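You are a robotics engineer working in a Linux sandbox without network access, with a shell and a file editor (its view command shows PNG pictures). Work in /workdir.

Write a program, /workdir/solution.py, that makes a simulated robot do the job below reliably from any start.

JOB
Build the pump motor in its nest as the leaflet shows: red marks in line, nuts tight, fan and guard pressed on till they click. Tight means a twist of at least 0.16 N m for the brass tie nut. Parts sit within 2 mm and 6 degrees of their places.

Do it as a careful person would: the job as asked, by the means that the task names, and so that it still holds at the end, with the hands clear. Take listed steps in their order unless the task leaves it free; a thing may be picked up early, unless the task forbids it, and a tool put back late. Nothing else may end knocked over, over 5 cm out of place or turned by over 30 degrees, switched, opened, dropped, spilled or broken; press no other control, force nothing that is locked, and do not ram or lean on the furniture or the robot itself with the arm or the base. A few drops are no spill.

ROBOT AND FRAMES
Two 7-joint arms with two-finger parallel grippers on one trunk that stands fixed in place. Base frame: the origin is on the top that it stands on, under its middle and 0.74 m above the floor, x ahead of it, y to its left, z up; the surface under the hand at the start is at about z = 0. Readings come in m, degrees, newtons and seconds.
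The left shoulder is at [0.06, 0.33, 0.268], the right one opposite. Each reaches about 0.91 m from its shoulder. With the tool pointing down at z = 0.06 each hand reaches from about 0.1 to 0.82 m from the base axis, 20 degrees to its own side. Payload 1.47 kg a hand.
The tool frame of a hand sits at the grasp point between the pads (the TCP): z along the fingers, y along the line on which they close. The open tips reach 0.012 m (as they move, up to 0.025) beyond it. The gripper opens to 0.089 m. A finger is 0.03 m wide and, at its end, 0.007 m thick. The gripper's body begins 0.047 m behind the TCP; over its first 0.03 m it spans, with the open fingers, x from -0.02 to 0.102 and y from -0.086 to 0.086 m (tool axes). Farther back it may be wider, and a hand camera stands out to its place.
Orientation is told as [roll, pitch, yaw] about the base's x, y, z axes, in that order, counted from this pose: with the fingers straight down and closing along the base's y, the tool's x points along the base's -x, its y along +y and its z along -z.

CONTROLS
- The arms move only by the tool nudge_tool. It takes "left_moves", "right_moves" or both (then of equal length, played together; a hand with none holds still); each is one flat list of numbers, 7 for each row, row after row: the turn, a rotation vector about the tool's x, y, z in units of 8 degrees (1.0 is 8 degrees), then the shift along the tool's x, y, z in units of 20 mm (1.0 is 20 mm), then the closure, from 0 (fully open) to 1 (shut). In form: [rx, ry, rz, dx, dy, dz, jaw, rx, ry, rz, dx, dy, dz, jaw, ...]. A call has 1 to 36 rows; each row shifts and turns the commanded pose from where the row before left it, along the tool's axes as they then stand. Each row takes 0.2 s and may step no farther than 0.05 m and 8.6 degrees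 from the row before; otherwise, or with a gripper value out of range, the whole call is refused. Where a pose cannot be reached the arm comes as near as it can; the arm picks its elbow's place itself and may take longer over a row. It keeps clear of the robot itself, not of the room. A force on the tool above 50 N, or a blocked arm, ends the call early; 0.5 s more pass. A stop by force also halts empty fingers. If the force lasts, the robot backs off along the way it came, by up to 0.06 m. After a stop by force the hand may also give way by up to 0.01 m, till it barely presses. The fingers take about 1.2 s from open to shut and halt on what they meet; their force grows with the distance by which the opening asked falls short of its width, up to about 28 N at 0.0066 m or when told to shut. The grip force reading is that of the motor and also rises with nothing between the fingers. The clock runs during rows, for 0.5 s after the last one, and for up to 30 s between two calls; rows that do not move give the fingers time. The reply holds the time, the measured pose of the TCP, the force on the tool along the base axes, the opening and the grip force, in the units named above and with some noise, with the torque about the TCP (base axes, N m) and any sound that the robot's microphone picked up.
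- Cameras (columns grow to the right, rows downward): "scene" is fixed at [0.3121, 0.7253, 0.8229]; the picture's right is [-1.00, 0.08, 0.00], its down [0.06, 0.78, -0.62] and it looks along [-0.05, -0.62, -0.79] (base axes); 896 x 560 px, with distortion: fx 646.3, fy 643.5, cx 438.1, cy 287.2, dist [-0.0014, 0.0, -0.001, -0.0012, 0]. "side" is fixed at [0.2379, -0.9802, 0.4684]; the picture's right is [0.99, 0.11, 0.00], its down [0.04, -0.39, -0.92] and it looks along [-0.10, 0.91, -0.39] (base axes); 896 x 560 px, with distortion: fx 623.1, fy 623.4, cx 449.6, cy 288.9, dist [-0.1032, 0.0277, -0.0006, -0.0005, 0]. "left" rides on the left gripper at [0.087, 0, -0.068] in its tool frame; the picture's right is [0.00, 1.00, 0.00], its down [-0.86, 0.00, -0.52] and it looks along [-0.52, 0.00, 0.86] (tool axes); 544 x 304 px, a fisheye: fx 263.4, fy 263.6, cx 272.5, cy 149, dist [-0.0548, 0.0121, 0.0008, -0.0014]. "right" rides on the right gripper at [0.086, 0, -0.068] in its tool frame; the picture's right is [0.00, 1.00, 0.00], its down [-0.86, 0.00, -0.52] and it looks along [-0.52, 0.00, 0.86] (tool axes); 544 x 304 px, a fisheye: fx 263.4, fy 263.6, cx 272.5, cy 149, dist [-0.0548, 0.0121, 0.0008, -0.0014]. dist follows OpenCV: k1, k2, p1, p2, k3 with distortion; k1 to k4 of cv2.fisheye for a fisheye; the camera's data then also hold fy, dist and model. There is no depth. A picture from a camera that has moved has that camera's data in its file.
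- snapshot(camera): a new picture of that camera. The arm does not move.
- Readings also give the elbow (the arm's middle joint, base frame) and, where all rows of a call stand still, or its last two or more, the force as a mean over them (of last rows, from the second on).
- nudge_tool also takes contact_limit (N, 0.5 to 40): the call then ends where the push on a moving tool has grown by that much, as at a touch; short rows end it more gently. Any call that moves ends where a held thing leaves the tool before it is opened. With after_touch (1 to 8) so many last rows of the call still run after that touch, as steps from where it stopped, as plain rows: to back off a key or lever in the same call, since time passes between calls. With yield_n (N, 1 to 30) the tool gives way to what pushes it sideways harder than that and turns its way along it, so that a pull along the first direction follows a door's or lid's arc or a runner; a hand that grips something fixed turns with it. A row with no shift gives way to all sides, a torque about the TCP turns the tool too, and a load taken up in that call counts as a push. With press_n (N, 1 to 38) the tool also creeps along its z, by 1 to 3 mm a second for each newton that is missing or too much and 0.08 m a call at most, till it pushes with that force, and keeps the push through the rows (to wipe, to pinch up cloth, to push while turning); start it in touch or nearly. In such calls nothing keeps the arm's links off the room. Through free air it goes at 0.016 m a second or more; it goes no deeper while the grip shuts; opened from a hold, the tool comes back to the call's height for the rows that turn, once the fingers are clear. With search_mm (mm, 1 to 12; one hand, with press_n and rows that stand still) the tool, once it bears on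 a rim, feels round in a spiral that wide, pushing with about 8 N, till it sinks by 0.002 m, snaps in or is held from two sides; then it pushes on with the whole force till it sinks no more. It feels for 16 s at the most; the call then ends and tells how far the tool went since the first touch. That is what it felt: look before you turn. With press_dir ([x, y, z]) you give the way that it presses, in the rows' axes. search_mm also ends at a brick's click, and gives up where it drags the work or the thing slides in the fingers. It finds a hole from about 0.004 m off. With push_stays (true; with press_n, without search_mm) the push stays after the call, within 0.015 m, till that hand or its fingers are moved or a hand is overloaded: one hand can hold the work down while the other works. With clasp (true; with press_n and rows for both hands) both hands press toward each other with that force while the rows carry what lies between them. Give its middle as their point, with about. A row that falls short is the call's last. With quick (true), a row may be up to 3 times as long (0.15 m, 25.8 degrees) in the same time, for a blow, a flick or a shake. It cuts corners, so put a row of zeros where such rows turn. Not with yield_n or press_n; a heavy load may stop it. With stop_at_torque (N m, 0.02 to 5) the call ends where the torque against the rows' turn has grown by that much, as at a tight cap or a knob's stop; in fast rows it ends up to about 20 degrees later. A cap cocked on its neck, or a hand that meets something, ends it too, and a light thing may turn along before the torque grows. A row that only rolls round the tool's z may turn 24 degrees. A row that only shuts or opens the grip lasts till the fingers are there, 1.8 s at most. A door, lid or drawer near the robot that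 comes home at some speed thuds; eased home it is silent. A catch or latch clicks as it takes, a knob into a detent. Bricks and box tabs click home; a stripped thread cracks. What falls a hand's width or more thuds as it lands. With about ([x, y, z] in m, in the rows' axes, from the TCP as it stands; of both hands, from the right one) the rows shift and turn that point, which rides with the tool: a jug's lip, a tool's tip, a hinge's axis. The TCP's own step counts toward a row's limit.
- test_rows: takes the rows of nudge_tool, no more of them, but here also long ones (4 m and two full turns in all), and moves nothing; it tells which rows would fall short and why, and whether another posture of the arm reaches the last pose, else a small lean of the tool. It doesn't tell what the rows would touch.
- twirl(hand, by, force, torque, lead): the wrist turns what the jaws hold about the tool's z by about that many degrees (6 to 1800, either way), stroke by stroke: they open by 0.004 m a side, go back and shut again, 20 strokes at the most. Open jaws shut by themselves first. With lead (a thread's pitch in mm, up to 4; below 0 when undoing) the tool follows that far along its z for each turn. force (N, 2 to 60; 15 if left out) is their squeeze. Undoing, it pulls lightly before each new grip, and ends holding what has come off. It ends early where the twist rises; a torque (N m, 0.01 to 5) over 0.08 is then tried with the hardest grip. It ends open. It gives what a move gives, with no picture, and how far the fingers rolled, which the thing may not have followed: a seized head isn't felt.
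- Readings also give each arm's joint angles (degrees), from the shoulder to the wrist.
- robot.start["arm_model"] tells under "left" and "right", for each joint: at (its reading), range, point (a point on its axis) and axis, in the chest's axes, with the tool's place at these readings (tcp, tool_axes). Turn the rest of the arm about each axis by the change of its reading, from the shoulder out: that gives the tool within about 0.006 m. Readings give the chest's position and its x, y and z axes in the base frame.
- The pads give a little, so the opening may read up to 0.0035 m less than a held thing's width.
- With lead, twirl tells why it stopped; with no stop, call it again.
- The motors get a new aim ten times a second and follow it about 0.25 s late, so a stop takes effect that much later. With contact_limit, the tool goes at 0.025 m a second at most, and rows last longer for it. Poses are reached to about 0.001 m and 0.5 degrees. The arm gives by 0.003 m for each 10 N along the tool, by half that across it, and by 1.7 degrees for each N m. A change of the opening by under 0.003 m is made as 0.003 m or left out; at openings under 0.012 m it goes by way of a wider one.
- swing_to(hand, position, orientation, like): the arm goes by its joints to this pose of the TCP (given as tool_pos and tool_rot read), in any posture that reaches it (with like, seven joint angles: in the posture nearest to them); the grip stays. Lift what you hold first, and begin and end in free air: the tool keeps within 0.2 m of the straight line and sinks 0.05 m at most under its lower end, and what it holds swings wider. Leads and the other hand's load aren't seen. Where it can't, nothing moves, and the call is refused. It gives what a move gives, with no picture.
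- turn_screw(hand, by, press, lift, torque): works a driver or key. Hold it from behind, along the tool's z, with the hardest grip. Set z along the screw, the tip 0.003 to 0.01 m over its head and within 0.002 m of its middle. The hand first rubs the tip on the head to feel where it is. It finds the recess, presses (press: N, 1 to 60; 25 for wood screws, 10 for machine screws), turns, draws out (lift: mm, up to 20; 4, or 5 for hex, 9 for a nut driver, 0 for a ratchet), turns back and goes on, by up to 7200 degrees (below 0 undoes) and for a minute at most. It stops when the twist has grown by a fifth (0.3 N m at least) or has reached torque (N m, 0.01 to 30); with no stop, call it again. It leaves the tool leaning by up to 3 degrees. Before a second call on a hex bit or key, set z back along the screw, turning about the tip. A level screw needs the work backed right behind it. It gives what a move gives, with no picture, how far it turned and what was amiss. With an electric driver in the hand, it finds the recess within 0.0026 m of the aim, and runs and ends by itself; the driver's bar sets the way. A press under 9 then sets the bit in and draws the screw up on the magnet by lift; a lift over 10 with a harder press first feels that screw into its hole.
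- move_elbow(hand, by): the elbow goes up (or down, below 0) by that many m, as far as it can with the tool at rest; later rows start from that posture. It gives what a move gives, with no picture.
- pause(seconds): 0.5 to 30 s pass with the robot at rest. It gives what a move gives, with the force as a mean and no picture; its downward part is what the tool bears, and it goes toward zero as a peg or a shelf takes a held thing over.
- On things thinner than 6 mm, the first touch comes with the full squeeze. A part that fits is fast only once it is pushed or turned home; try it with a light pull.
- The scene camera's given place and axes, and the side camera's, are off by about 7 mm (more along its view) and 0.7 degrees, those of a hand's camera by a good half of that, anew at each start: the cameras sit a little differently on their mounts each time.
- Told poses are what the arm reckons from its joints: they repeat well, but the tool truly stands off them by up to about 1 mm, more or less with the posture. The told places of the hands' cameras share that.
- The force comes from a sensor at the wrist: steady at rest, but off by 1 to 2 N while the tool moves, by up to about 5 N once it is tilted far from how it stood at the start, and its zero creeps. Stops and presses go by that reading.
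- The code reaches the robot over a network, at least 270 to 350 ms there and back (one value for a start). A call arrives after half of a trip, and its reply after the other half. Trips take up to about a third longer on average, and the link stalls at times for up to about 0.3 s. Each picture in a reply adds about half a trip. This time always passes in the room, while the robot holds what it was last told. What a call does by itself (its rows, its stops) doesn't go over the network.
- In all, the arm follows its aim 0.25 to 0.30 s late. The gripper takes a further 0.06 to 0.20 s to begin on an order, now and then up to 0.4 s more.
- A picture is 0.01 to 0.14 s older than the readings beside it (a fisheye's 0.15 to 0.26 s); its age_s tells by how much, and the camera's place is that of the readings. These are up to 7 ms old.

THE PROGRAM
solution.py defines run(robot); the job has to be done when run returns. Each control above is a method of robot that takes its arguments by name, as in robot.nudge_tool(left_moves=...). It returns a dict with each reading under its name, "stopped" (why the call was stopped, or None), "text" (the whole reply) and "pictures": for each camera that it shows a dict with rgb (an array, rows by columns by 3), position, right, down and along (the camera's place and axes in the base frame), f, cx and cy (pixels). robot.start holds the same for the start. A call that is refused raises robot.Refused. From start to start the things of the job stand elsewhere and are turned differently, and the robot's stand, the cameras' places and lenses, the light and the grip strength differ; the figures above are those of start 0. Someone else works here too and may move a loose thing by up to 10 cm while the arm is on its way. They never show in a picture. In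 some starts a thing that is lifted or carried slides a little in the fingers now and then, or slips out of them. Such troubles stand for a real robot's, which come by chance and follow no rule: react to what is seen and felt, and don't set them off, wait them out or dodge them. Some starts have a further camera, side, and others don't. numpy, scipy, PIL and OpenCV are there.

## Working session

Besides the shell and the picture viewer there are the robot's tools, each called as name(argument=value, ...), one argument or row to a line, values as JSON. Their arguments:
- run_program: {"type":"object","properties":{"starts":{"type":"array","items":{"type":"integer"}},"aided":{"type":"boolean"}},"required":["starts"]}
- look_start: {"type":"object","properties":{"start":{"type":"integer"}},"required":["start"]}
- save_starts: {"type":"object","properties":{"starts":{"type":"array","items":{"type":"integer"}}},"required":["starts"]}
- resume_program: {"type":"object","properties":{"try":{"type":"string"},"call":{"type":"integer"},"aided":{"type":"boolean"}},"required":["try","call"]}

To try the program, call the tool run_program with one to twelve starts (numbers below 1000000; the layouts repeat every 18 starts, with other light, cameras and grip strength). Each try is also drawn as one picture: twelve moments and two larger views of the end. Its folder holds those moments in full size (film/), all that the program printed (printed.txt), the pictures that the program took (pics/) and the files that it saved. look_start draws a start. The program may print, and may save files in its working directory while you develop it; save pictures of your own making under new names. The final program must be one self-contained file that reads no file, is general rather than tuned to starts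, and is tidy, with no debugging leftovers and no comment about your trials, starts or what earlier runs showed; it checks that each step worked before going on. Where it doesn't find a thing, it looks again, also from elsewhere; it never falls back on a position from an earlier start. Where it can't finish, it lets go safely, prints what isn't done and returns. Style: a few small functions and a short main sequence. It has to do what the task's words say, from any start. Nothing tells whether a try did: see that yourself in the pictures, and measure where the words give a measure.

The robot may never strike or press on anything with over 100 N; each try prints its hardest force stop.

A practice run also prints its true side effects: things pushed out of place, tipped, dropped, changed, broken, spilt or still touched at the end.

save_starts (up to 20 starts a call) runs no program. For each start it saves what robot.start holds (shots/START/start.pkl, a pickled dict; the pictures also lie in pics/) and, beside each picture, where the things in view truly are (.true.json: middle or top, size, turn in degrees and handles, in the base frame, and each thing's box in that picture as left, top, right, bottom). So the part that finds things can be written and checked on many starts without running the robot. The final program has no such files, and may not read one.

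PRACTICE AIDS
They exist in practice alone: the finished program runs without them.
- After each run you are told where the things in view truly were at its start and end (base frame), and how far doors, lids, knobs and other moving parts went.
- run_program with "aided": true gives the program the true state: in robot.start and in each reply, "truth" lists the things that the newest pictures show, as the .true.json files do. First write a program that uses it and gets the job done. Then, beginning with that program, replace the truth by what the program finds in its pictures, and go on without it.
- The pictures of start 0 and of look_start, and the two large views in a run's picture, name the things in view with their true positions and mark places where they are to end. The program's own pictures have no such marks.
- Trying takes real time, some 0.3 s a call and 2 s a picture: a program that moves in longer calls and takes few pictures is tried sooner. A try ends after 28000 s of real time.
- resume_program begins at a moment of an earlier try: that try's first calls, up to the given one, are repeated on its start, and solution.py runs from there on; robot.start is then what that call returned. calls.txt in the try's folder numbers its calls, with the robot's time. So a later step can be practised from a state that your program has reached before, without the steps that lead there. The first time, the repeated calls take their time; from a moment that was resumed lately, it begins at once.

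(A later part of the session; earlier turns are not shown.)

```bash
cd /workdir; cat src/p4*; cat src/p5*
```

```text
# ---------------------------------------------------------------- hand and arm

WIDEST = 0.089
CAMERA = np.array([0.087, 0.0, -0.068])
TOLD_ZERO = np.diag([-1.0, 1.0, -1.0])


def tip_reach(gap):
    """How far the fingertips stand beyond the TCP at an opening; they swing on 57 mm links."""
    return 0.0253 - 0.057 + np.sqrt(0.057 ** 2 - (gap / 2 - 0.0085) ** 2)


def finger_boxes(gap):
    """The corners of boxes round the pads and the links behind them, in the tool frame."""
    tip, half = tip_reach(gap), gap / 2
    boxes = [((-15.5, 15.5), (0, 7.5), (-40, 0.5)), ((-10, 10), (0, 14), (-45, -9)), ((-10, 10), (0, 45), (-70, -42))]
    return [np.array([(x * MM, side * (half + y * MM), tip + z * MM) for x, y, z in itertools.product(*box)])
            for side in (1, -1) for box in boxes]


@functools.cache
def hand_balls(gap):
    """Balls (x, y, z, radius) that fill out the hand, in the tool frame."""
    finger = [(x, 3.5, z, 4) for x in (-11.5, -4, 4, 11.5) for z in (-4, -14, -28)]
    finger += [(0, 7, -16, 7), (0, 7, -30, 9), (0, 18, -48, 12), (0, 36, -66, 13)]
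    body = [(0, y, -70, 26) for y in (-27, 0, 27)] + [(0, y, -120, 37) for y in (-18, 18)]
    body += [(0, 0, -170, 42), (0, 0, -230, 48), (58, 0, -102, 12), (89, 0, -81, 20), (-48, 0, -91, 17), (-48, 0, -110, 17)]
    finger = np.array(finger) * MM + [0, gap / 2, tip_reach(gap), 0]
    return np.concatenate([finger, finger * [1, -1, 1, 1], np.array(body) * MM])


def hand_shape(gap, load=None):
    return np.concatenate([hand_balls(round(gap, 3)), load.balls]) if load else hand_balls(round(gap, 3))


def moved_balls(pose, balls):
    return np.column_stack([carry(pose, balls[:, :3]), balls[:, 3]])


class Arm:
    """One arm: its readings, its kinematics and its plain moves."""

    def __init__(self, cell, name):
        self.cell, self.name = cell, name
        start = cell.robot.start
        model = start["arm_model"][name]
        chest = frame(start["chest position"], np.array(start["chest axes"]).T)
        self.at, self.limits = np.array(model["at"]), np.array(model["range"])
        self.points, self.axes = carry(chest, model["point"]), np.array(model["axis"]) @ chest[:3, :3].T
        self.tool = chest @ frame(model["tcp"], np.array(model["tool_axes"]).T)
        self.shoulder = self.points[0]
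        self.side = np.sign(self.shoulder[1])
        self.asked_gap = WIDEST
        self.mount = inv(self.pose) @ told_place(start["pictures"][name])
        self.held, self.way = None, []      # the part in the tool's frame; the points that lead back up to free air
        self.parked = self.gripping = False

    def read(self, what):
        return self.cell.reading[f"{self.name}_{what}"]

    @property
    def pose(self):
        turned = Rotation.from_euler("xyz", self.read("tool_rot"), degrees=True)
        return frame(self.read("tool_pos"), turned.as_matrix() @ TOLD_ZERO)

    @property
    def joints(self):
        return np.array(self.read("joint angles"))

    @property
    def gap(self):
        return self.read("finger_gap")

    @property
    def load(self):
        """The held part where it is now."""
        return Thing(self.held.kind, self.pose @ self.held.pose)

    @property
    def shape(self):
        return hand_shape(self.asked_gap, self.held)

    def off(self, pose):
        return norm(self.pose[:3, 3] - pose[:3, 3])

    def chain(self, joints):
        """The tool's pose, and each joint's point and axis, at these joint angles."""
        moved, points, axes = np.eye(4), [], []
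        for point, axis, change in zip(self.points, self.axes, joints - self.at):
            points.append(carry(moved, point))
            axes.append(moved[:3, :3] @ axis)
            turned = turn(axis, change)
            moved = moved @ frame(point - turned @ point, turned)
        return moved @ self.tool, np.array(points), np.array(axes)

    def solve(self, pose, joints):
        """Joint angles for a pose, from a first guess whose third joint stays; or None."""
        free = [0, 1, 3, 4, 5, 6]
        for _ in range(20):
            tool, points, axes = self.chain(joints)
            miss = np.r_[pose[:3, 3] - tool[:3, 3], 0.3 * cv2.Rodrigues(pose[:3, :3] @ tool[:3, :3].T)[0][:, 0]]
            if norm(miss) < 0.3 * MM:
                return wrap(joints - self.limits.mean(1)) + self.limits.mean(1)
            slopes = np.c_[np.cross(axes, tool[:3, 3] - points), 0.3 * axes][free]
            step = np.degrees(np.linalg.solve(slopes @ slopes.T + 1e-5 * np.eye(6), slopes @ miss))
            joints[free] += step * min(1.0, 25 / np.abs(step).max())
        return None

    def posture(self, pose):
        """Joint angles for a pose, well within their ranges and with the elbow high; or None."""
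        if norm(carry(pose, [0, 0, -0.247]) - self.shoulder) > 0.71:
            return None
        toward, sense = bearing(pose[:3, 3] - self.shoulder), np.sign(self.axes[0, 2])
        roll = sense * wrap(toward - yaw_of(pose))
        for swivel in (0, 25, -25):
            joints = self.solve(pose, np.array([sense * toward - swivel, 0, swivel, 120, 0, 60, roll]))
            if joints is not None:
                spare = np.minimum(joints - self.limits[:, 0], self.limits[:, 1] - joints)
                if np.all(spare > [5, 5, 5, 0.5, 75, 5, 10]) and joints[1] > -68 and joints[3] > 42:
                    return joints
        return None

    def balls(self, joints, shape=None):
        """Balls that fill out the hand with its load, and balls for the links."""
        tool, points, _ = self.chain(joints)
        shoulder, elbow, wrist = points[1], points[3], points[5]
        links = [(*(a + t * (b - a)), 0.065) for a, b in ((shoulder, elbow), (elbow, wrist)) for t in (0.33, 0.66, 1)]
        return moved_balls(tool, self.shape if shape is None else shape), np.array(links)

    def cylinders(self, joints):
        """Cylinders for the room that this arm claims from the other."""
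        x, y, z, radius = np.concatenate(self.balls(joints)).T
        return np.column_stack([x, y, radius + 0.04, z - radius - 0.04, z + radius + 0.04])[radius > 0.005]

    def swing(self, pose, joints):
        told = Rotation.from_matrix(pose[:3, :3] @ TOLD_ZERO).as_euler("xyz", degrees=True)
        self.parked = False
        return self.cell.call("swing_to", hand=self.name, position=pose[:3, 3].tolist(),
                              orientation=told.tolist(), like=joints.tolist())

    def rows(self, start, pose, step):
        """Rows for a straight move."""
        shift = pose[:3, 3] - start[:3, 3]
        spin = np.degrees(cv2.Rodrigues(start[:3, :3].T @ pose[:3, :3])[0][:, 0])
        count = int(np.clip(np.ceil(norm(shift) / step), max(1, np.ceil(norm(spin) / 8)), 30))
        rows, axes = [], start[:3, :3]
        for _ in range(count):
            rows += [*(spin / count / 8), *(axes.T @ shift / count / 0.02), self.closure]
            axes = axes @ turn(spin / count, 1)
        return [float(value) for value in rows]

    @property
    def closure(self):
        return 1.0 if self.gripping else float(np.clip(1 - self.asked_gap / WIDEST, 0, 1))

    def still(self, count):
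        return [0.0, 0.0, 0.0, 0.0, 0.0, 0.0, self.closure] * count

    def nudge(self, rows, **options):
        return self.cell.call("nudge_tool", **{f"{self.name}_moves": rows}, **options)

    def move(self, pose, step=0.04, rest=0, **options):
        return self.nudge(self.rows(self.pose, pose, step) + self.still(rest), **options)

    def rise(self, height, step=0.04, **options):
        return self.move(shifted(self.pose, height * UP), step, **options)

    def can_follow(self, poses):
        rows = [value for start, end in itertools.pairwise([self.pose, *poses]) for value in self.rows(start, end, 0.03)]
        return "fall short" not in self.cell.robot.test_rows(**{f"{self.name}_moves": rows})["text"]

    def descend(self, poses):
        """Follows poses down from free air, and keeps the way back."""
        for pose in poses:
            self.way.insert(0, self.pose[:3, 3])
            stopped = self.off(pose) > 2 * MM and self.move(pose, 5 * MM, contact_limit=10)["stopped"]
            if stopped or self.off(pose) > 5 * MM:
                raise Mishap(f"the {self.name} hand was held up on its way down")

    def withdraw(self, but=0):
        """Goes back up to free air the way it came, but for its last so many legs."""
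        while len(self.way) > but:
            pose = frame(self.way[0], self.pose[:3, :3])
            for _ in range(2):
                if self.off(pose) < 2 * MM or not self.move(pose, 0.015)["stopped"]:
                    break
            self.way.pop(0)

    def open_to(self, gap):
        self.asked_gap, self.gripping, self.held = min(gap, WIDEST), False, None
        return self.nudge(self.still(1))

    def grip(self):
        self.gripping = True
        self.nudge(self.still(2))
        self.asked_gap = self.gap

    def check_hold(self):
        """Notices when the held part has slipped out."""
        if self.held and self.gap < self.asked_gap - 4 * MM:
            load, held, self.held = self.load, self.held, None
            self.nudge(self.still(6))
            self.asked_gap = self.gap
            if self.gap < 3 * MM or self.way:
                self.cell.lost.append(load)
                self.open_to(load.kind.width * MM + 0.006)
                raise Mishap(f"the {load.kind.name} slipped out of the fingers")
            self.held = held

    def look(self):
        """A picture from the hand's camera, once the arm has come to rest."""
        self.nudge(self.still(1))
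        picture = self.cell.robot.snapshot(camera=self.name)["pictures"][self.name]
        return View(picture, self)


# ---------------------------------------------------------------- the work cell

# Obstacles are upright cylinders: x, y, radius, bottom, top.
MAST = np.array([(0, 0, 0.049, 0, 0.085)]
                + [(x, 0, 0.031, 0.083, 0.112) for x in np.linspace(-0.085, 0.05, 6)]
                + [(0.01 - 0.18 * z, 0, 0.025, z - 0.03, z + 0.03) for z in np.arange(0.14, 0.8, 0.06)])
ARM_FOOT = np.array([(0, 0, 0.065, 0, 0.015), (0, 0, 0.05, 0, 0.2), (0, 0, 0.07, 0.2, 0.33), (-0.06, 0, 0.025, 0, 0.07)])
LEAFLET = np.array([0.193, 0.42, 0.265])
WALL_BEHIND_NEST = 0.46
LEAST_ROOM = 0.012
JOINT_SWEEP = np.radians([0.5, 0.5, 0.3, 0.4, 0.25, 0.3, 0.1])
CHART_STEP = 5 * MM
CHART = grid([0.25, 0, 0], 0.85, CHART_STEP)


def distance_to(balls, cylinders):
    """The room that is left between each ball and its nearest cylinder."""
    aside = np.hypot(balls[:, :1] - cylinders[:, 0], balls[:, 1:2] - cylinders[:, 1]) - cylinders[:, 2]
    above = np.maximum(balls[:, 2:3] - cylinders[:, 4], cylinders[:, 3] - balls[:, 2:3])
    room = np.where((aside > 0) & (above > 0), np.hypot(aside, above), np.maximum(aside, above))
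    return room.min(1) - balls[:, 3]


def filling(cylinders):
    """Balls that fill out cylinders."""
    return np.array([(x, y, z, radius) for x, y, radius, bottom, top in cylinders
                     for z in np.linspace(bottom, top, 2 + int((top - bottom) / radius))])


class Cell:
    """The robot and what it knows of the bench."""

    def __init__(self, robot):
        self.robot, self.reading = robot, robot.start
        self.arms = [Arm(self, name) for name in ("left", "right")]
        self.nest = self.leaflet = self.motor = None
        self.things = []        # the loose parts whose places are known
        self.lost = []          # where parts were last that have to be looked for
        self.built = []         # the parts that are home
        self.spoilt = []        # arms and tool poses with which a grasp failed
        self.covered = np.ones(CHART.shape[:2], np.float32)     # 0 where the bench was seen bare

    def call(self, control, **arguments):
        self.reading = getattr(self.robot, control)(**arguments)
        for arm in self.arms:
            arm.check_hold()
        return self.reading

    def other(self, arm):
        return self.arms[arm is self.arms[0]]

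    @property
    def ceiling(self):
        """The height that clears every loose part, wherever it stands."""
        return max(step.kind.height for step in STEPS[min(len(self.built), len(STEPS) - 1):]) + 6 * MM

    def obstacles(self, things=(), arm=None, berth=0.04):
        """Cylinders for the robot's stand and some things. An arm keeps off its own foot, and gives the other a berth."""
        feet = [ARM_FOOT + [*each.shoulder[:2], (0.015 if each is arm else berth) * bool(arm), 0, 0] for each in self.arms]
        return np.concatenate([MAST] + feet + [thing.cylinders for thing in things])

    def others(self, thing=None):
        return [each for each in self.things + self.built if each is not thing]

    def screen(self, view, sought=None):
        """Leaves the robot, the leaflet and the known parts out of a view, and charts the bench that it shows."""
        deep, wide, high = LEAFLET
        face = [(deep * (up - 1) / 2, aside * wide, up * high)
                for up in np.linspace(0.06, 0.94, 12) for aside in np.linspace(-0.465, 0.465, 16)]
        view.hide(np.column_stack([carry(self.leaflet, face), np.full(len(face), 0.02)]))
        view.hide(filling(self.obstacles(self.others(sought) + [arm.load for arm in self.arms if arm.held])))
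        for arm in self.arms:
            view.hide(arm.balls(arm.joints)[1][:6 - 2 * (arm is view.arm)])
        near = norm(CHART[..., :2] - view.eye[:2], axis=-1) < 0.65 * view.eye[2]
        bare, seen = view.bare(CHART[near])
        self.covered[near] = np.where(seen, ~bare, self.covered[near])
        return view

    def crowding(self, balls):
        """The share of the low ones among these balls that come down on something else than bare bench."""
        low = balls[balls[:, 2] - balls[:, 3] < 0.03]
        around = low[:, None, :2] + (low[:, None, 3:] + 2 * MM) * [(1, 0), (-1, 0), (0, 1), (0, -1)]
        return float(np.mean(sample(self.covered, (around - CHART[0, 0, :2])[..., ::-1] / CHART_STEP))) if len(low) else 0.0

    def room_at_wall(self, balls):
        """The room that is left to the wall and to the leaflet before it."""
        x, y, z = carry(inv(self.leaflet), balls[:, :3]).T
        deep, wide, high = LEAFLET
        slope = (z * deep - (x + deep / 2) * high) / np.hypot(deep, high)
        leaflet = np.max([slope, np.abs(y) - wide / 2, z - high, np.abs(x) - deep / 2], 0) - 0.012
        wall = WALL_BEHIND_NEST - carry(inv(self.nest), balls[:, :3])[:, 0]
        return float(np.min(np.minimum(wall, leaflet) - balls[:, 3]))

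    def room(self, arm, joints, obstacles, floor, shape=None):
        """The least room that an arm has in a posture."""
        hand, links = arm.balls(joints, shape)
        outer = np.concatenate([hand, links[3:]])
        return min(distance_to(outer, obstacles).min(), self.room_at_wall(np.concatenate([hand, links])),
                   np.min(outer[:, 2] - outer[:, 3]) - floor)

    def posture(self, arm, pose, obstacles, floor, margin, shape=None):
        """A posture for a pose with so much room all round, or None."""
        if distance_to(moved_balls(pose, arm.shape if shape is None else shape), obstacles).min() < margin:
            return None
        joints = arm.posture(pose)
        return joints if joints is not None and self.room(arm, joints, obstacles, floor, shape) >= margin else None

    def reaches(self, arm, pose, shape):
        """Whether an arm can creep to a pose, however near its own foot that is."""
        shunned = np.concatenate([MAST, ARM_FOOT + [*self.other(arm).shoulder[:2], 0, 0, 0]])
        return self.posture(arm, pose, shunned, -5 * MM, 4 * MM, shape) is not None

    def aloft(self, arm, pose, shape=None):
        """A posture for a pose in free air, or None."""
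        return self.posture(arm, pose, self.obstacles(self.built, arm), self.ceiling, LEAST_ROOM, shape)

    def gateway(self, arm, pose, shape):
        """A pose that an arm can swing to, level with a given one and near it, and its posture; or None."""
        post = min(self.obstacles(), key=lambda cylinder: apart(cylinder, pose[:3, 3]) - cylinder[2])
        for aside, askew in [(0, 0), *itertools.product((0.04, 0.08, 0.12), (0, 40, -40))]:
            gate = shifted(pose, aside * direction(bearing(pose[:2, 3] - post[:2]) + askew))
            joints = self.aloft(arm, gate, shape)
            if joints is not None:
                return gate, joints
        return None

    def route(self, arm, pose, joints):
        """Postures that lead an arm to a pose by free ways: straight, over the top, or round about."""
        other, floor = self.other(arm), self.ceiling
        obstacles = np.concatenate([self.obstacles(self.built, arm), other.cylinders(other.joints)])
        ends = [(end, self.room(arm, end, obstacles, floor) - 0.004) for end in (arm.joints, joints)]

        def free(stops, margin):
            for a, b in itertools.pairwise(stops):
                for between in np.linspace(a, b, 3 + int(np.abs(b - a) @ JOINT_SWEEP / 0.025))[1:]:
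                    needed = min(margin, *(room + 0.04 * np.abs(between - end) @ JOINT_SWEEP for end, room in ends))
                    if self.room(arm, between, obstacles, floor) < needed:
                        return False
            return True

        for height in (0, 0.17, 0.22, 0.27, 0.33):
            stops = [arm.posture(shifted(end, (height - end[2, 3]) * UP))
                     for end in (arm.pose, pose) if end[2, 3] < height - 0.02]
            stops = [arm.joints] + [stop for stop in stops if stop is not None] + [joints]
            if free(stops, 0.02):
                return stops
        trees, dice = ([[arm.joints]], [[joints]]), np.random.default_rng(0)
        for attempt in range(300):
            toward = (arm.joints[0] + dice.uniform() * (joints[0] - arm.joints[0])) * np.sign(arm.axes[0, 2])
            toward += dice.normal(0, 10 + attempt / 10)
            place = arm.shoulder * [1, 1, 0] + dice.uniform(0.14, 0.45) * direction(toward) + dice.uniform(0.17, 0.5) * UP
            stop = arm.posture(tool_pose(place, toward + dice.uniform(-160, 160)))
            margin = 0.02 if attempt < 60 else LEAST_ROOM
            if stop is None or self.room(arm, stop, obstacles, floor) < margin:
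                continue
            joined = []
            for tree in trees:
                nearest = sorted(tree, key=lambda way: np.abs(way[-1] - stop).sum() + 40 * len(way))[:2]
                way = next((way for way in nearest if free([way[-1], stop], margin)), None)
                if way is not None:
                    tree.append(way + [stop])
                    joined.append(way)
            if len(joined) == 2:
                return joined[0] + [stop] + joined[1][::-1]
        return None

    def travel(self, arm, pose, joints):
        """Swings an arm to a pose. Tells whether it got there."""
        stops = self.route(arm, pose, joints)
        if stops is None:
            return False
        try:
            for a, b in itertools.pairwise(stops):
                for stop in np.linspace(a, b, 2 + int(abs(b[0] - a[0]) / 80))[1:]:
                    if arm.swing(pose if np.allclose(stop, joints) else arm.chain(stop)[0], stop)["stopped"]:
                        return False
        except self.robot.Refused:
            return False
        return arm.off(pose) < 5 * MM

    def parkings(self, arm):
        """Poses and postures out of the way, as far to the arm's own side as the wall allows."""
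        inward = bearing(self.nest[:3, 3] - arm.shoulder)
        for toward, radius in itertools.product((95, 70, 45, 20, 0, -20, -40), (0.42, 0.3)):
            sweep = [arm.shoulder + radius * direction(on) for on in np.linspace(inward, arm.side * toward, 8)]
            if self.room_at_wall(np.array([(x, y, 0.4, 0.09) for x, y, _ in sweep])) < 0:
                continue
            for twist in (0, 90, -90):
                pose = tool_pose(sweep[-1] * [1, 1, 0] + 0.38 * UP, arm.side * toward + twist)
                joints = self.posture(arm, pose, self.obstacles((), arm), self.ceiling, 0.03)
                if joints is not None:
                    yield pose, joints
                    break

    def goto(self, arm, pose, joints):
        """Parks the other arm and swings this one to a pose. Tells whether it got there."""
        other = self.other(arm)

        def apart_at(posture):
            return distance_to(np.concatenate(arm.balls(joints)), other.cylinders(posture)).min() > 0.02

        if not (other.parked and apart_at(other.joints)):
            spots = itertools.islice((spot for spot in self.parkings(other) if apart_at(spot[1])), 3)
            other.parked = any(self.travel(other, *spot) for spot in spots)
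        return apart_at(other.joints) and self.travel(arm, pose, joints)

    def look_at(self, target, higher=0.0, places=None, arms=None, headings=range(0, 360, 30)):
        """A screened view of a point from as straight above as can be, or None.

        Places for the camera are: how far aside, toward where, and how much higher still."""
        if places is None:
            places = [(0, 0, 0), (0, 0, 0.04), (0, 0, 0.1), *itertools.product((0.05, 0.1, 0.16), range(0, 360, 45), (0, 0.06))]
        options, failures = [], 0
        for arm, heading, (aside, toward, still_higher) in itertools.product(arms or self.arms, headings, places):
            eye = np.r_[target[:2], self.ceiling + 0.135 + higher + still_higher] + aside * direction(toward)
            pitch = 20 + 50 * higher + np.degrees(np.arctan2((target - eye) @ direction(heading), eye[2] - target[2]))
            roll = abs(wrap(heading - bearing(target - arm.shoulder)))
            cost = 10 * aside + 8 * still_higher + 0.3 * arm.parked + roll / 500 + abs(apart(target, arm.shoulder) - 0.38) / 2
            options.append((cost, arm, eye, tool_pose([0, 0, 0], heading, pitch)))
        for _, arm, eye, pose in sorted(options, key=lambda option: option[0]):
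            pose, sight = shifted(pose, eye - carry(pose, CAMERA)), np.linspace(eye, target, 24)
            sight = np.column_stack([sight, np.full(len(sight), 0.012)])[sight[:, 2] > target[2] + 0.04]
            joints = self.aloft(arm, pose) if distance_to(sight, self.obstacles(self.built)).min() > 0 else None
            if joints is None:
                continue
            if self.goto(arm, pose, joints):
                return self.screen(arm.look())
            failures += 1
            if failures == 8:
                break
        return None
```

```bash
cd /workdir; cat src/p6*; cat src/p7*
```

```text
# ---------------------------------------------------------------- finding and measuring parts

SURVEY = [(x * (-1) ** row - 0.03, y, 0) for row, y in enumerate(np.linspace(0.5, -0.5, 6)) for x in (0.13, -0.13)]
SEARCH = [(x, y, 0) for x in (-0.28, -0.06, 0.16) for y in np.linspace(-0.66, 0.66, 7)]


def fit_part(views, thing, aside, up, rock):
    """The worth and the place of a part's outline, within so many mm aside and up, and degrees of tilt."""
    worth, pose = fit_pose(views, thing.kind.outline, thing.pose, (aside, aside, up, rock, rock, 3 if thing.kind.period else 0.01))
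    return worth, Thing(thing.kind, pose)


def judge(views, thing, free=False):
    """How sure it is that a part is about there (1 is sure enough), and its exact place. If free, it may rise and tilt."""
    alike, thing = refine(views, thing, (2.5, 2.5, 2 * free, 7 * free, 7 * free, 6), 6 if free else 4)
    if thing.aslant > 60:
        return alike / 0.5, thing
    worth, thing = fit_part(views, thing, 2, 3 if free else 0.2, 5 if free else 0.05)
    return np.sqrt(max(alike, 0) * worth) / 0.48, thing


def measure(views, thing):
    """As judge; the part keeps its height and tilt unless the views clearly show others."""
    free = judge(views, thing, free=True)
    kept = judge(views, free[1].levelled if free[1].plain else thing)
    return free if not free[1].plain and free[0] > kept[0] + 0.15 else kept


def surest(findings):
    return max(findings, key=lambda finding: finding[0], default=(0, None))


def inspect(cell, kind, spot):
    """Looks for a part round a spot; from two more sides where it doesn't plainly stand there. Returns as judge."""
    views = [cell.look_at(spot * [1, 1, 0])]
    if views[0] is None:
        return 0, None
    search = [(views[0], spot, 0.13)]
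    best = surest(judge(views, thing) for _, thing in recognise(views, kind, [kind.rest], search)[:3])
    if best[0] >= 1:
        return best
    found = recognise(views, kind, [kind.rest] + kind.fallen, search)
    if not found or found[0][0] < 0.3:
        return best
    spot, heading = found[0][1].centre, yaw_of(views[0].tool)
    for toward in (heading + 60, heading - 60):
        places = [(aside, toward + more, 0) for aside in (0.1, 0.15) for more in (0, 45, -45)]
        views += filter(None, [cell.look_at(spot, places=places, arms=[views[0].arm])])
    return surest([best] + [measure(views, thing) for thing in [thing for _, thing in found if apart(thing.centre, spot) < 0.025][:4]])


def hints(views, kind, rests, count):
    found = recognise(views, kind, rests, [(view, view.eye, 0.55 * view.eye[2]) for view in views])
    return [thing.centre for alike, thing in found[:count] if alike > 0.25]


def leads(cell, kind, last, survey):
    """Spots at which to look for a part: where it was last, where a survey hints at it, then all over the bench."""
    if last:
        yield last.centre
    for rests in ([kind.rest], kind.fallen):
        yield from hints(survey, kind, rests, 3)
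    for spot in sorted(carry(cell.nest, SEARCH), key=lambda spot: apart(spot, last.centre if last else cell.nest[:3, 3])):
        yield from hints(list(filter(None, [cell.look_at(spot, 0.1)])), kind, [kind.rest] + kind.fallen, 2)


def locate(cell, kind, survey=()):
    """Finds a part that is not yet known. The longer nothing better turns up, the less sure a find has to be."""
    last = next((thing for thing in cell.lost if thing.kind is kind), None)
    best, visited = (0, None), []
    for spot in leads(cell, kind, last, survey):
        if all(apart(spot, each) > 0.04 for each in visited):
            best = surest([best, inspect(cell, kind, spot)])
            visited.append(spot)
        if best[0] >= max(0.75, 1.06 - 0.06 * len(visited)):
            break
    if best[0] < 0.7:
        raise Trouble(f"the {kind.name} can't be found")
    cell.lost = [thing for thing in cell.lost if thing is not last]
    cell.things.append(best[1])
    return best[1]


def whereabouts(cell, kind):
    """The part of a kind that was handled last; it is looked for if it is lost."""
    if any(thing.kind is kind for thing in cell.lost):
        return locate(cell, kind)
    return [thing for thing in cell.things if thing.kind is kind][-1]


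def confirm(cell, thing, finding):
    """Updates a part's place from a finding, or counts the part as lost."""
    cell.things.remove(thing)
    if finding[0] < 0.6:
        cell.lost.append(thing)
        raise Mishap(f"the {thing.kind.name} is not where it was")
    cell.things.append(finding[1])
    return finding[1]


def in_sight(view, outline, pose, cylinders):
    """The part of an outline that no cylinder hides."""
    points = carry(pose, outline[:, :3])
    rays = points + np.linspace(0.01, 0.8, 40)[:, None, None] * (view.eye - points)
    room = distance_to(np.c_[rays.reshape(-1, 3), np.zeros(rays.size // 3)], cylinders)
    return outline[room.reshape(len(rays), -1).min(0) > 0.5 * MM]


def motor_outline(cell, view, hiding):
    """The edges of the motor as far as it is built, or else of the nest, that a view shows past some cylinders."""
    layers = [(thing.kind.outline, step.seat) for thing, step in zip(cell.built, STEPS)] or [(NEST, inv(cell.motor) @ cell.nest)]
    shown = []
    for index, (outline, seat) in enumerate(layers):
        covers = np.concatenate([hiding] + [thing.cylinders for thing in cell.built[index + 1:]])
        outline = in_sight(view, outline, cell.motor @ seat, covers)
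        shown.append(np.column_stack([carry(seat, outline[:, :3]), outline[:, 3:] @ seat[:2, :2].T]))
    return np.concatenate(shown)


def sight_motor(cell, view, held=None):
    """The worth and the motor's pose as a view shows it past a held part."""
    outline = motor_outline(cell, view, Thing(held.kind, view.tool @ held.pose).cylinders if held else MAST)
    steps = np.arange(-3, 3.1, 0.75)
    pose = scan_outline([view], outline, cell.motor @ lattice(x=steps, y=steps, yaw=(0, -2, 2)))
    return fit_pose([view], outline, pose, (1.5, 1.5, 0.01, 0.01, 0.01, 1.5), (2, 1.5, 1, 1))


def sight_load(views, load):
    """The held part as views of it show it, and whether it has slid in the fingers."""
    views = [copy.copy(view) for view in views]
    for view in views:
        view.pose = views[-1].pose
    tool, kept = views[-1].tool, fit_part(views, load, 1, 0.2, 0.1)
    pads = tool @ frame([0, 0, 0.02])
    slides = pads @ lattice(x=np.arange(-8, 8.1), z=np.arange(-3, 10.1), pitch=range(-15, 16, 5)) @ inv(pads)
    slid = fit_part(views, Thing(load.kind, scan_outline(views, load.kind.outline, slides @ load.pose)), 1, 1, 2)
    moved = np.abs(slid[1].balls - kept[1].balls).max() > 1.5 * MM
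    return (slid[1], True) if moved and slid[0] > kept[0] + 0.12 else (kept[1], False)


def seated(cell, view, step):
    """Whether a view shows a part at its seat rather than anywhere above it."""
    seat = sight_motor(cell, view)[1] @ step.seat
    pose = scan_outline([view], step.kind.outline, seat @ lattice(x=(0, -0.6, 0.6), y=(0, -0.6, 0.6), z=range(-1, 12)))
    worth, thing = fit_part([view], Thing(step.kind, pose), 0.5, 1, 0.05)
    return worth > 0.15 and thing.position[2] - seat[2, 3] < 3 * MM


def find_nest(cell):
    """Finds the nest and, behind it, the leaflet; where they don't show, the hands look round from higher up."""
    views = [View(picture) for picture in cell.robot.start["pictures"].values()]
    for heading in (0, 50, -50, None):
        score, nest = spot_nest(views)
        if score > 0.05:
            turned = [nest @ upright([0, 0, 0], degrees) for degrees in (0, 90, -90) if abs(yaw_of(nest) + degrees) < 75]
            score, cell.leaflet, cell.nest = surest((*fit_leaflet(views, each), each) for each in turned)
            if score > 0.25 * len(views):
                return
        if heading is None:
            raise Trouble("the nest and the leaflet can't be found")
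        for arm in cell.arms:
            arm.move(tool_pose([0.3, 0.2 * arm.side, 0.4], yaw_of(arm.pose) + heading, 10))
        views = [arm.look() for arm in cell.arms] + [View(cell.robot.snapshot(camera="scene")["pictures"]["scene"])]


def calibrate_cameras(cell):
    """Learns from views of the nest how each hand's camera truly sits, and where the nest is."""
    for arm in cell.arms:
        middle, views = cell.nest[:3, 3], []
        for twist, higher, aside in ((-135, 0, 0), (-45, 0, 0), (0, 0.09, 0), (0, 0, 0.11), (45, 0, 0), (135, 0, 0)):
            heading = bearing(middle - arm.shoulder) + twist
            places = [(aside + more, heading + toward, up) for more in (0, 0.06) for toward in (0, 90, 180, 270) for up in (0, 0.05)]
            views += filter(None, [cell.look_at(middle, higher, places, [arm], [heading + more for more in (0, -20, 20)])])
        if len(views) < 2:
            raise Trouble(f"the {arm.name} hand can't look at the nest")
        arm.mount, cell.nest, worth = calibrate(views, cell.nest)
        if worth < 0.2:
            raise Trouble(f"the {arm.name} camera doesn't show the nest clearly")
    cell.motor = cell.nest @ upright([0, 0, 0], -90)

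# ---------------------------------------------------------------- planning grasps

LEAST_LEAN, MOST_LEAN = -43, 63
DIRECT, BY_STANDING, BY_LAYING = range(3)      # a part goes home at once, or is first stood up or laid on its side
PAD_CORNERS = MM * np.array([(x, 0, z) for x in (-15, 15) for z in (0, -35)])
PAD_SHIFTS = MM * np.array([(x, 0, z) for x in range(-24, 25, 2) for z in np.arange(-14, 22, 1.0)])


@dataclass
class Way:
    """A way for an arm: a swing to a gate in free air, then straight moves through some poses toward a goal."""
    arm: Arm
    gate: np.ndarray
    joints: np.ndarray
    poses: list
    goal: np.ndarray


@dataclass
class Taking:
    """A way to take a part."""
    way: Way
    thing: Thing
    grasp: np.ndarray       # the tool's pose in the part's frame
    rank: int


def approach_gap(kind):
    return min(kind.width * MM + 0.016, WIDEST)


def setting(kind, axes):
    """How a hand with these axes in a part's frame sets it down, and at which lean. A squat part may tip the last bit."""
    standing, slack = lean_of(kind.rest[2, :3] @ axes), 16 * (kind.height < 0.02)
    for rank, lean in ((BY_STANDING, standing), (BY_LAYING, wrap(standing - 90)), (BY_LAYING, wrap(standing + 90))):
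        if LEAST_LEAN < lean < MOST_LEAN + slack:
            return rank, min(lean, 60)
    return None, None


def grasp_of(kind, axes, ups):
    """The tool's pose in a part's frame with the pads well on it, and clear of the bench with any of these ways up; or None."""
    reach = tip_reach(kind.width * MM)
    if axes[2, 2] < -0.999:
        return backed(frame(np.array([kind.middle, 0, kind.tips]) * MM, axes), reach)
    line = np.array([(kind.middle, 0, z) for z in np.arange(kind.band[0] + 0.5, kind.band[1])]) * MM
    tips = line[min(len(line) // 2, 18)] + PAD_SHIFTS @ axes.T
    corners = tips[:, None] + PAD_CORNERS @ axes.T
    clear = corners[..., 2].min(1) > (kind.ledge + 1.4) * MM
    for up in ups:
        clear &= (corners @ up).min(1) > np.min(kind.skin @ up) + 1.4 * MM
    x, _, z = np.moveaxis((line - tips[:, None]) @ axes, -1, 0) / MM
    cover = np.clip(np.min([15 - np.abs(x), -z, z + 30], 0), 0, 6).sum(1)
    scores, hand, solid = clear * (cover - 30 * norm(PAD_SHIFTS, axis=1)), hand_shape(approach_gap(kind)), Thing(kind, frame())
    for index in np.argsort(-scores)[:np.sum(scores > max(5, 0.6 * scores.max()))]:
        grasp = backed(frame(tips[index], axes), reach)
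        if distance_to(moved_balls(grasp, hand[hand[:, 3] > 0.01]), solid.cylinders).min() > 1.5 * MM:
            return grasp
    return None


def grasps(thing, rank):
    """The grasps of one rank that a hand can get at a part as it lies: the part, the grasp and how awkward it is."""
    kind = thing.kind
    pitches = range(-180, 180, 10 if kind.headings is ANY_WAY else 5)
    for thing, heading, pitch in itertools.product([thing, thing.flipped][:1 + kind.reversible], kind.headings, pitches):
        axes = tool_pose([0, 0, 0], heading, pitch)[:3, :3]
        up, (result, lean) = thing.pose[2, :3] @ axes, setting(kind, axes)
        suits = thing.plain and pitch == 0 if rank == DIRECT else result == rank
        if suits and LEAST_LEAN < lean_of(up) < MOST_LEAN and abs(up[1]) < (0.7 if pitch == 0 else 0.14):
            grasp = grasp_of(kind, axes, [axes @ up, axes @ tool_pose([0, 0, 0], 0, lean)[2, :3]])
            if grasp is not None:
                yield thing, grasp, abs(lean_of(up)) / 40 + abs(lean) / 40 + abs(up[1])


def way_down(cell, arm, goal, held, obstacles):
    """The way down to a low pose, clear for the open hand and for the held part; or None.

    It is upright, or else ends along the fingers. Its poses are one high up and one from where the camera shows the part."""
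    hand, stand = hand_shape(approach_gap(held.kind)), cell.obstacles()
    if distance_to(moved_balls(goal, hand), obstacles).min() < 1.5 * MM or not cell.reaches(arm, goal, hand):
        return None
    shape = np.concatenate([hand, held.balls])
    over = np.max(carry(goal, held.balls[:, :3])[:, 2]) + 0.03 - carry(goal, [0, 0, 0.025])[2]
    for bend in [shifted(goal, over * UP)] + [shifted(backed(goal, back), 4 * MM * UP) for back in (0.05, 0.09, 0.14)]:
        balls = moved_balls(bend, shape)
        high = shifted(bend, max(cell.ceiling + 0.02 - np.min(balls[:, 2] - balls[:, 3]), 0.04) * UP)
        poses = np.concatenate([np.linspace(goal, bend, 8)[1:], np.linspace(bend, high, 8)[1:]])
        free = all(distance_to(moved_balls(pose, balls), solids).min() > 1.5 * MM
                   for pose in poses for balls, solids in ((hand, obstacles), (held.balls, stand)))
        gateway = free and cell.reaches(arm, bend, hand) and cell.reaches(arm, high, hand) and cell.gateway(arm, high, shape)
        if gateway:
            return Way(arm, *gateway, [high, bend], goal)
    return None


def fittings(cell, step, arm, held):
    """Ways to bring a held part home, best first. Their poses are beside the seat, high over it, and just over the motor."""
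    obstacles = cell.obstacles([thing for thing in cell.things if thing.kind is not step.kind], arm, berth=0.008)
    grasp, hand = inv(held.pose), hand_shape(step.kind.width * MM + 0.006)
    bottom = step.seat[2, 3] + step.kind.skin[:, 2].min()
    low = max([thing.cylinders[:, 4].max() for thing in cell.built], default=0.02) + 0.022 - bottom
    spins = [spin for spin in range(0, 360, step.kind.period or 15)
             if np.abs(wrap(yaw_of(grasp) + spin - np.array(step.headings))).min() < 7.6]
    outward = bearing(cell.motor[:3, 3] - arm.shoulder) - yaw_of(cell.motor) - yaw_of(grasp)
    for aside, spin in itertools.product((0.045, 0.02), sorted(spins, key=lambda spin: abs(wrap(spin - outward)))):
        home = cell.motor @ step.seat @ upright([0, 0, 0], spin) @ grasp
        high = shifted(home, max(low, cell.ceiling + 0.02 - bottom) * UP)
        poses = [high @ frame([-aside, 0, 0]), high, shifted(home, low * UP)]
        strokes = [home @ upright([0, 0, 0], twist) for twist in (-95, -50, 50, 95) if step.kind is NUT]
        free = (all(distance_to(moved_balls(pose, hand), obstacles).min() > 4 * MM for pose in strokes)
                and all(cell.posture(arm, pose, obstacles, 0, 4 * MM, hand) is not None for pose in [home, *poses[:2]]))
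        gateway = free and cell.gateway(arm, poses[0], hand_shape(step.kind.width * MM, held))
        if gateway:
            yield Way(arm, *gateway, poses, home)


def takings(cell, thing, step, worst=BY_LAYING):
    """Ways to take a part, best first. Grasps like those that have failed come late."""
    obstacles, hand, fits = cell.obstacles(cell.others(thing)), hand_shape(approach_gap(thing.kind)), {}
    for rank in range(worst + 1):
        options = []
        for (posed, grasp, awkward), arm in itertools.product(grasps(thing, rank), cell.arms):
            pose = posed.pose @ grasp
            place = pose[:3, 3]
            unlike = min((np.abs(pose - each).sum() for by, each in cell.spoilt
                          if by is arm and apart(place, each[:3, 3]) < 0.03), default=2)
            cost = (awkward + 8 * cell.crowding(moved_balls(pose, hand)) + 0.3 * arm.parked - min(unlike, 2)
                    + abs(wrap(yaw_of(pose) - bearing(place - arm.shoulder))) / 360 + 3 * abs(apart(place, arm.shoulder) - 0.4))
            options += [(cost, arm, posed, grasp)] * bool(unlike > 0.1)
        for _, arm, posed, grasp in sorted(options, key=lambda option: option[0]):
            held, key = Thing(thing.kind, inv(grasp)), (arm, round(yaw_of(grasp)) * bool(thing.kind.period))
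            if rank == DIRECT and key not in fits:
                fits[key] = any(fittings(cell, step, arm, held))
            way = (rank > DIRECT or fits[key]) and way_down(cell, arm, posed.pose @ grasp, held, obstacles)
            if way:
                yield Taking(way, posed, grasp, rank)


def bare_spots(cell, kind):
    """Places on the bench with room for a part and the fingers."""
    room = ndimage.distance_transform_edt(cell.covered < 0.5) * CHART_STEP
    spots = CHART[::6, ::6][room[::6, ::6] > kind.radius + 0.032]
    return spots[distance_to(np.c_[spots + 0.01 * UP, 0 * spots[:, 0]], cell.obstacles(cell.others())) > kind.radius + 0.035]


def puttings(cell, arm, step):
    """Ways to set the held part down so that it is better to take, each with the part as it will then lie."""
    held, obstacles = arm.held, cell.obstacles(cell.others())
    rank, lean = setting(held.kind, held.pose[:3, :3].T)
    if rank is None:
        rank, lean = BY_LAYING, 0

    def remoteness(spot):
        return (abs(apart(spot, arm.shoulder) - 0.4 - 0.2 * np.sin(np.radians(lean)))
                + abs(apart(spot, cell.other(arm).shoulder) - 0.4) + 0.3 * apart(spot, cell.nest[:3, 3]))

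    spots, misses = sorted(bare_spots(cell, held.kind), key=remoteness)[:100], 0
    for choosy, spot, twist in itertools.product((True, False), spots, (0, 90, -90, 45, -45, 150, -150)):
        pose = tool_pose([0, 0, 0], bearing(spot - arm.shoulder) + twist, lean)
        thing = Thing(held.kind, pose @ held.pose)
        pose = shifted(pose, spot - [*thing.centre[:2], thing.balls[:, 2].min()])
        thing = Thing(held.kind, pose @ held.pose)
        if choosy and misses > 60 or cell.crowding(moved_balls(pose, hand_shape(approach_gap(held.kind), held))):
            continue
        way = way_down(cell, arm, pose, held, obstacles)
        if way and choosy and not any(takings(cell, thing.levelled if rank == BY_STANDING else thing, step, rank - 1)):
            misses += 1
        elif way:
            yield way, thing
```

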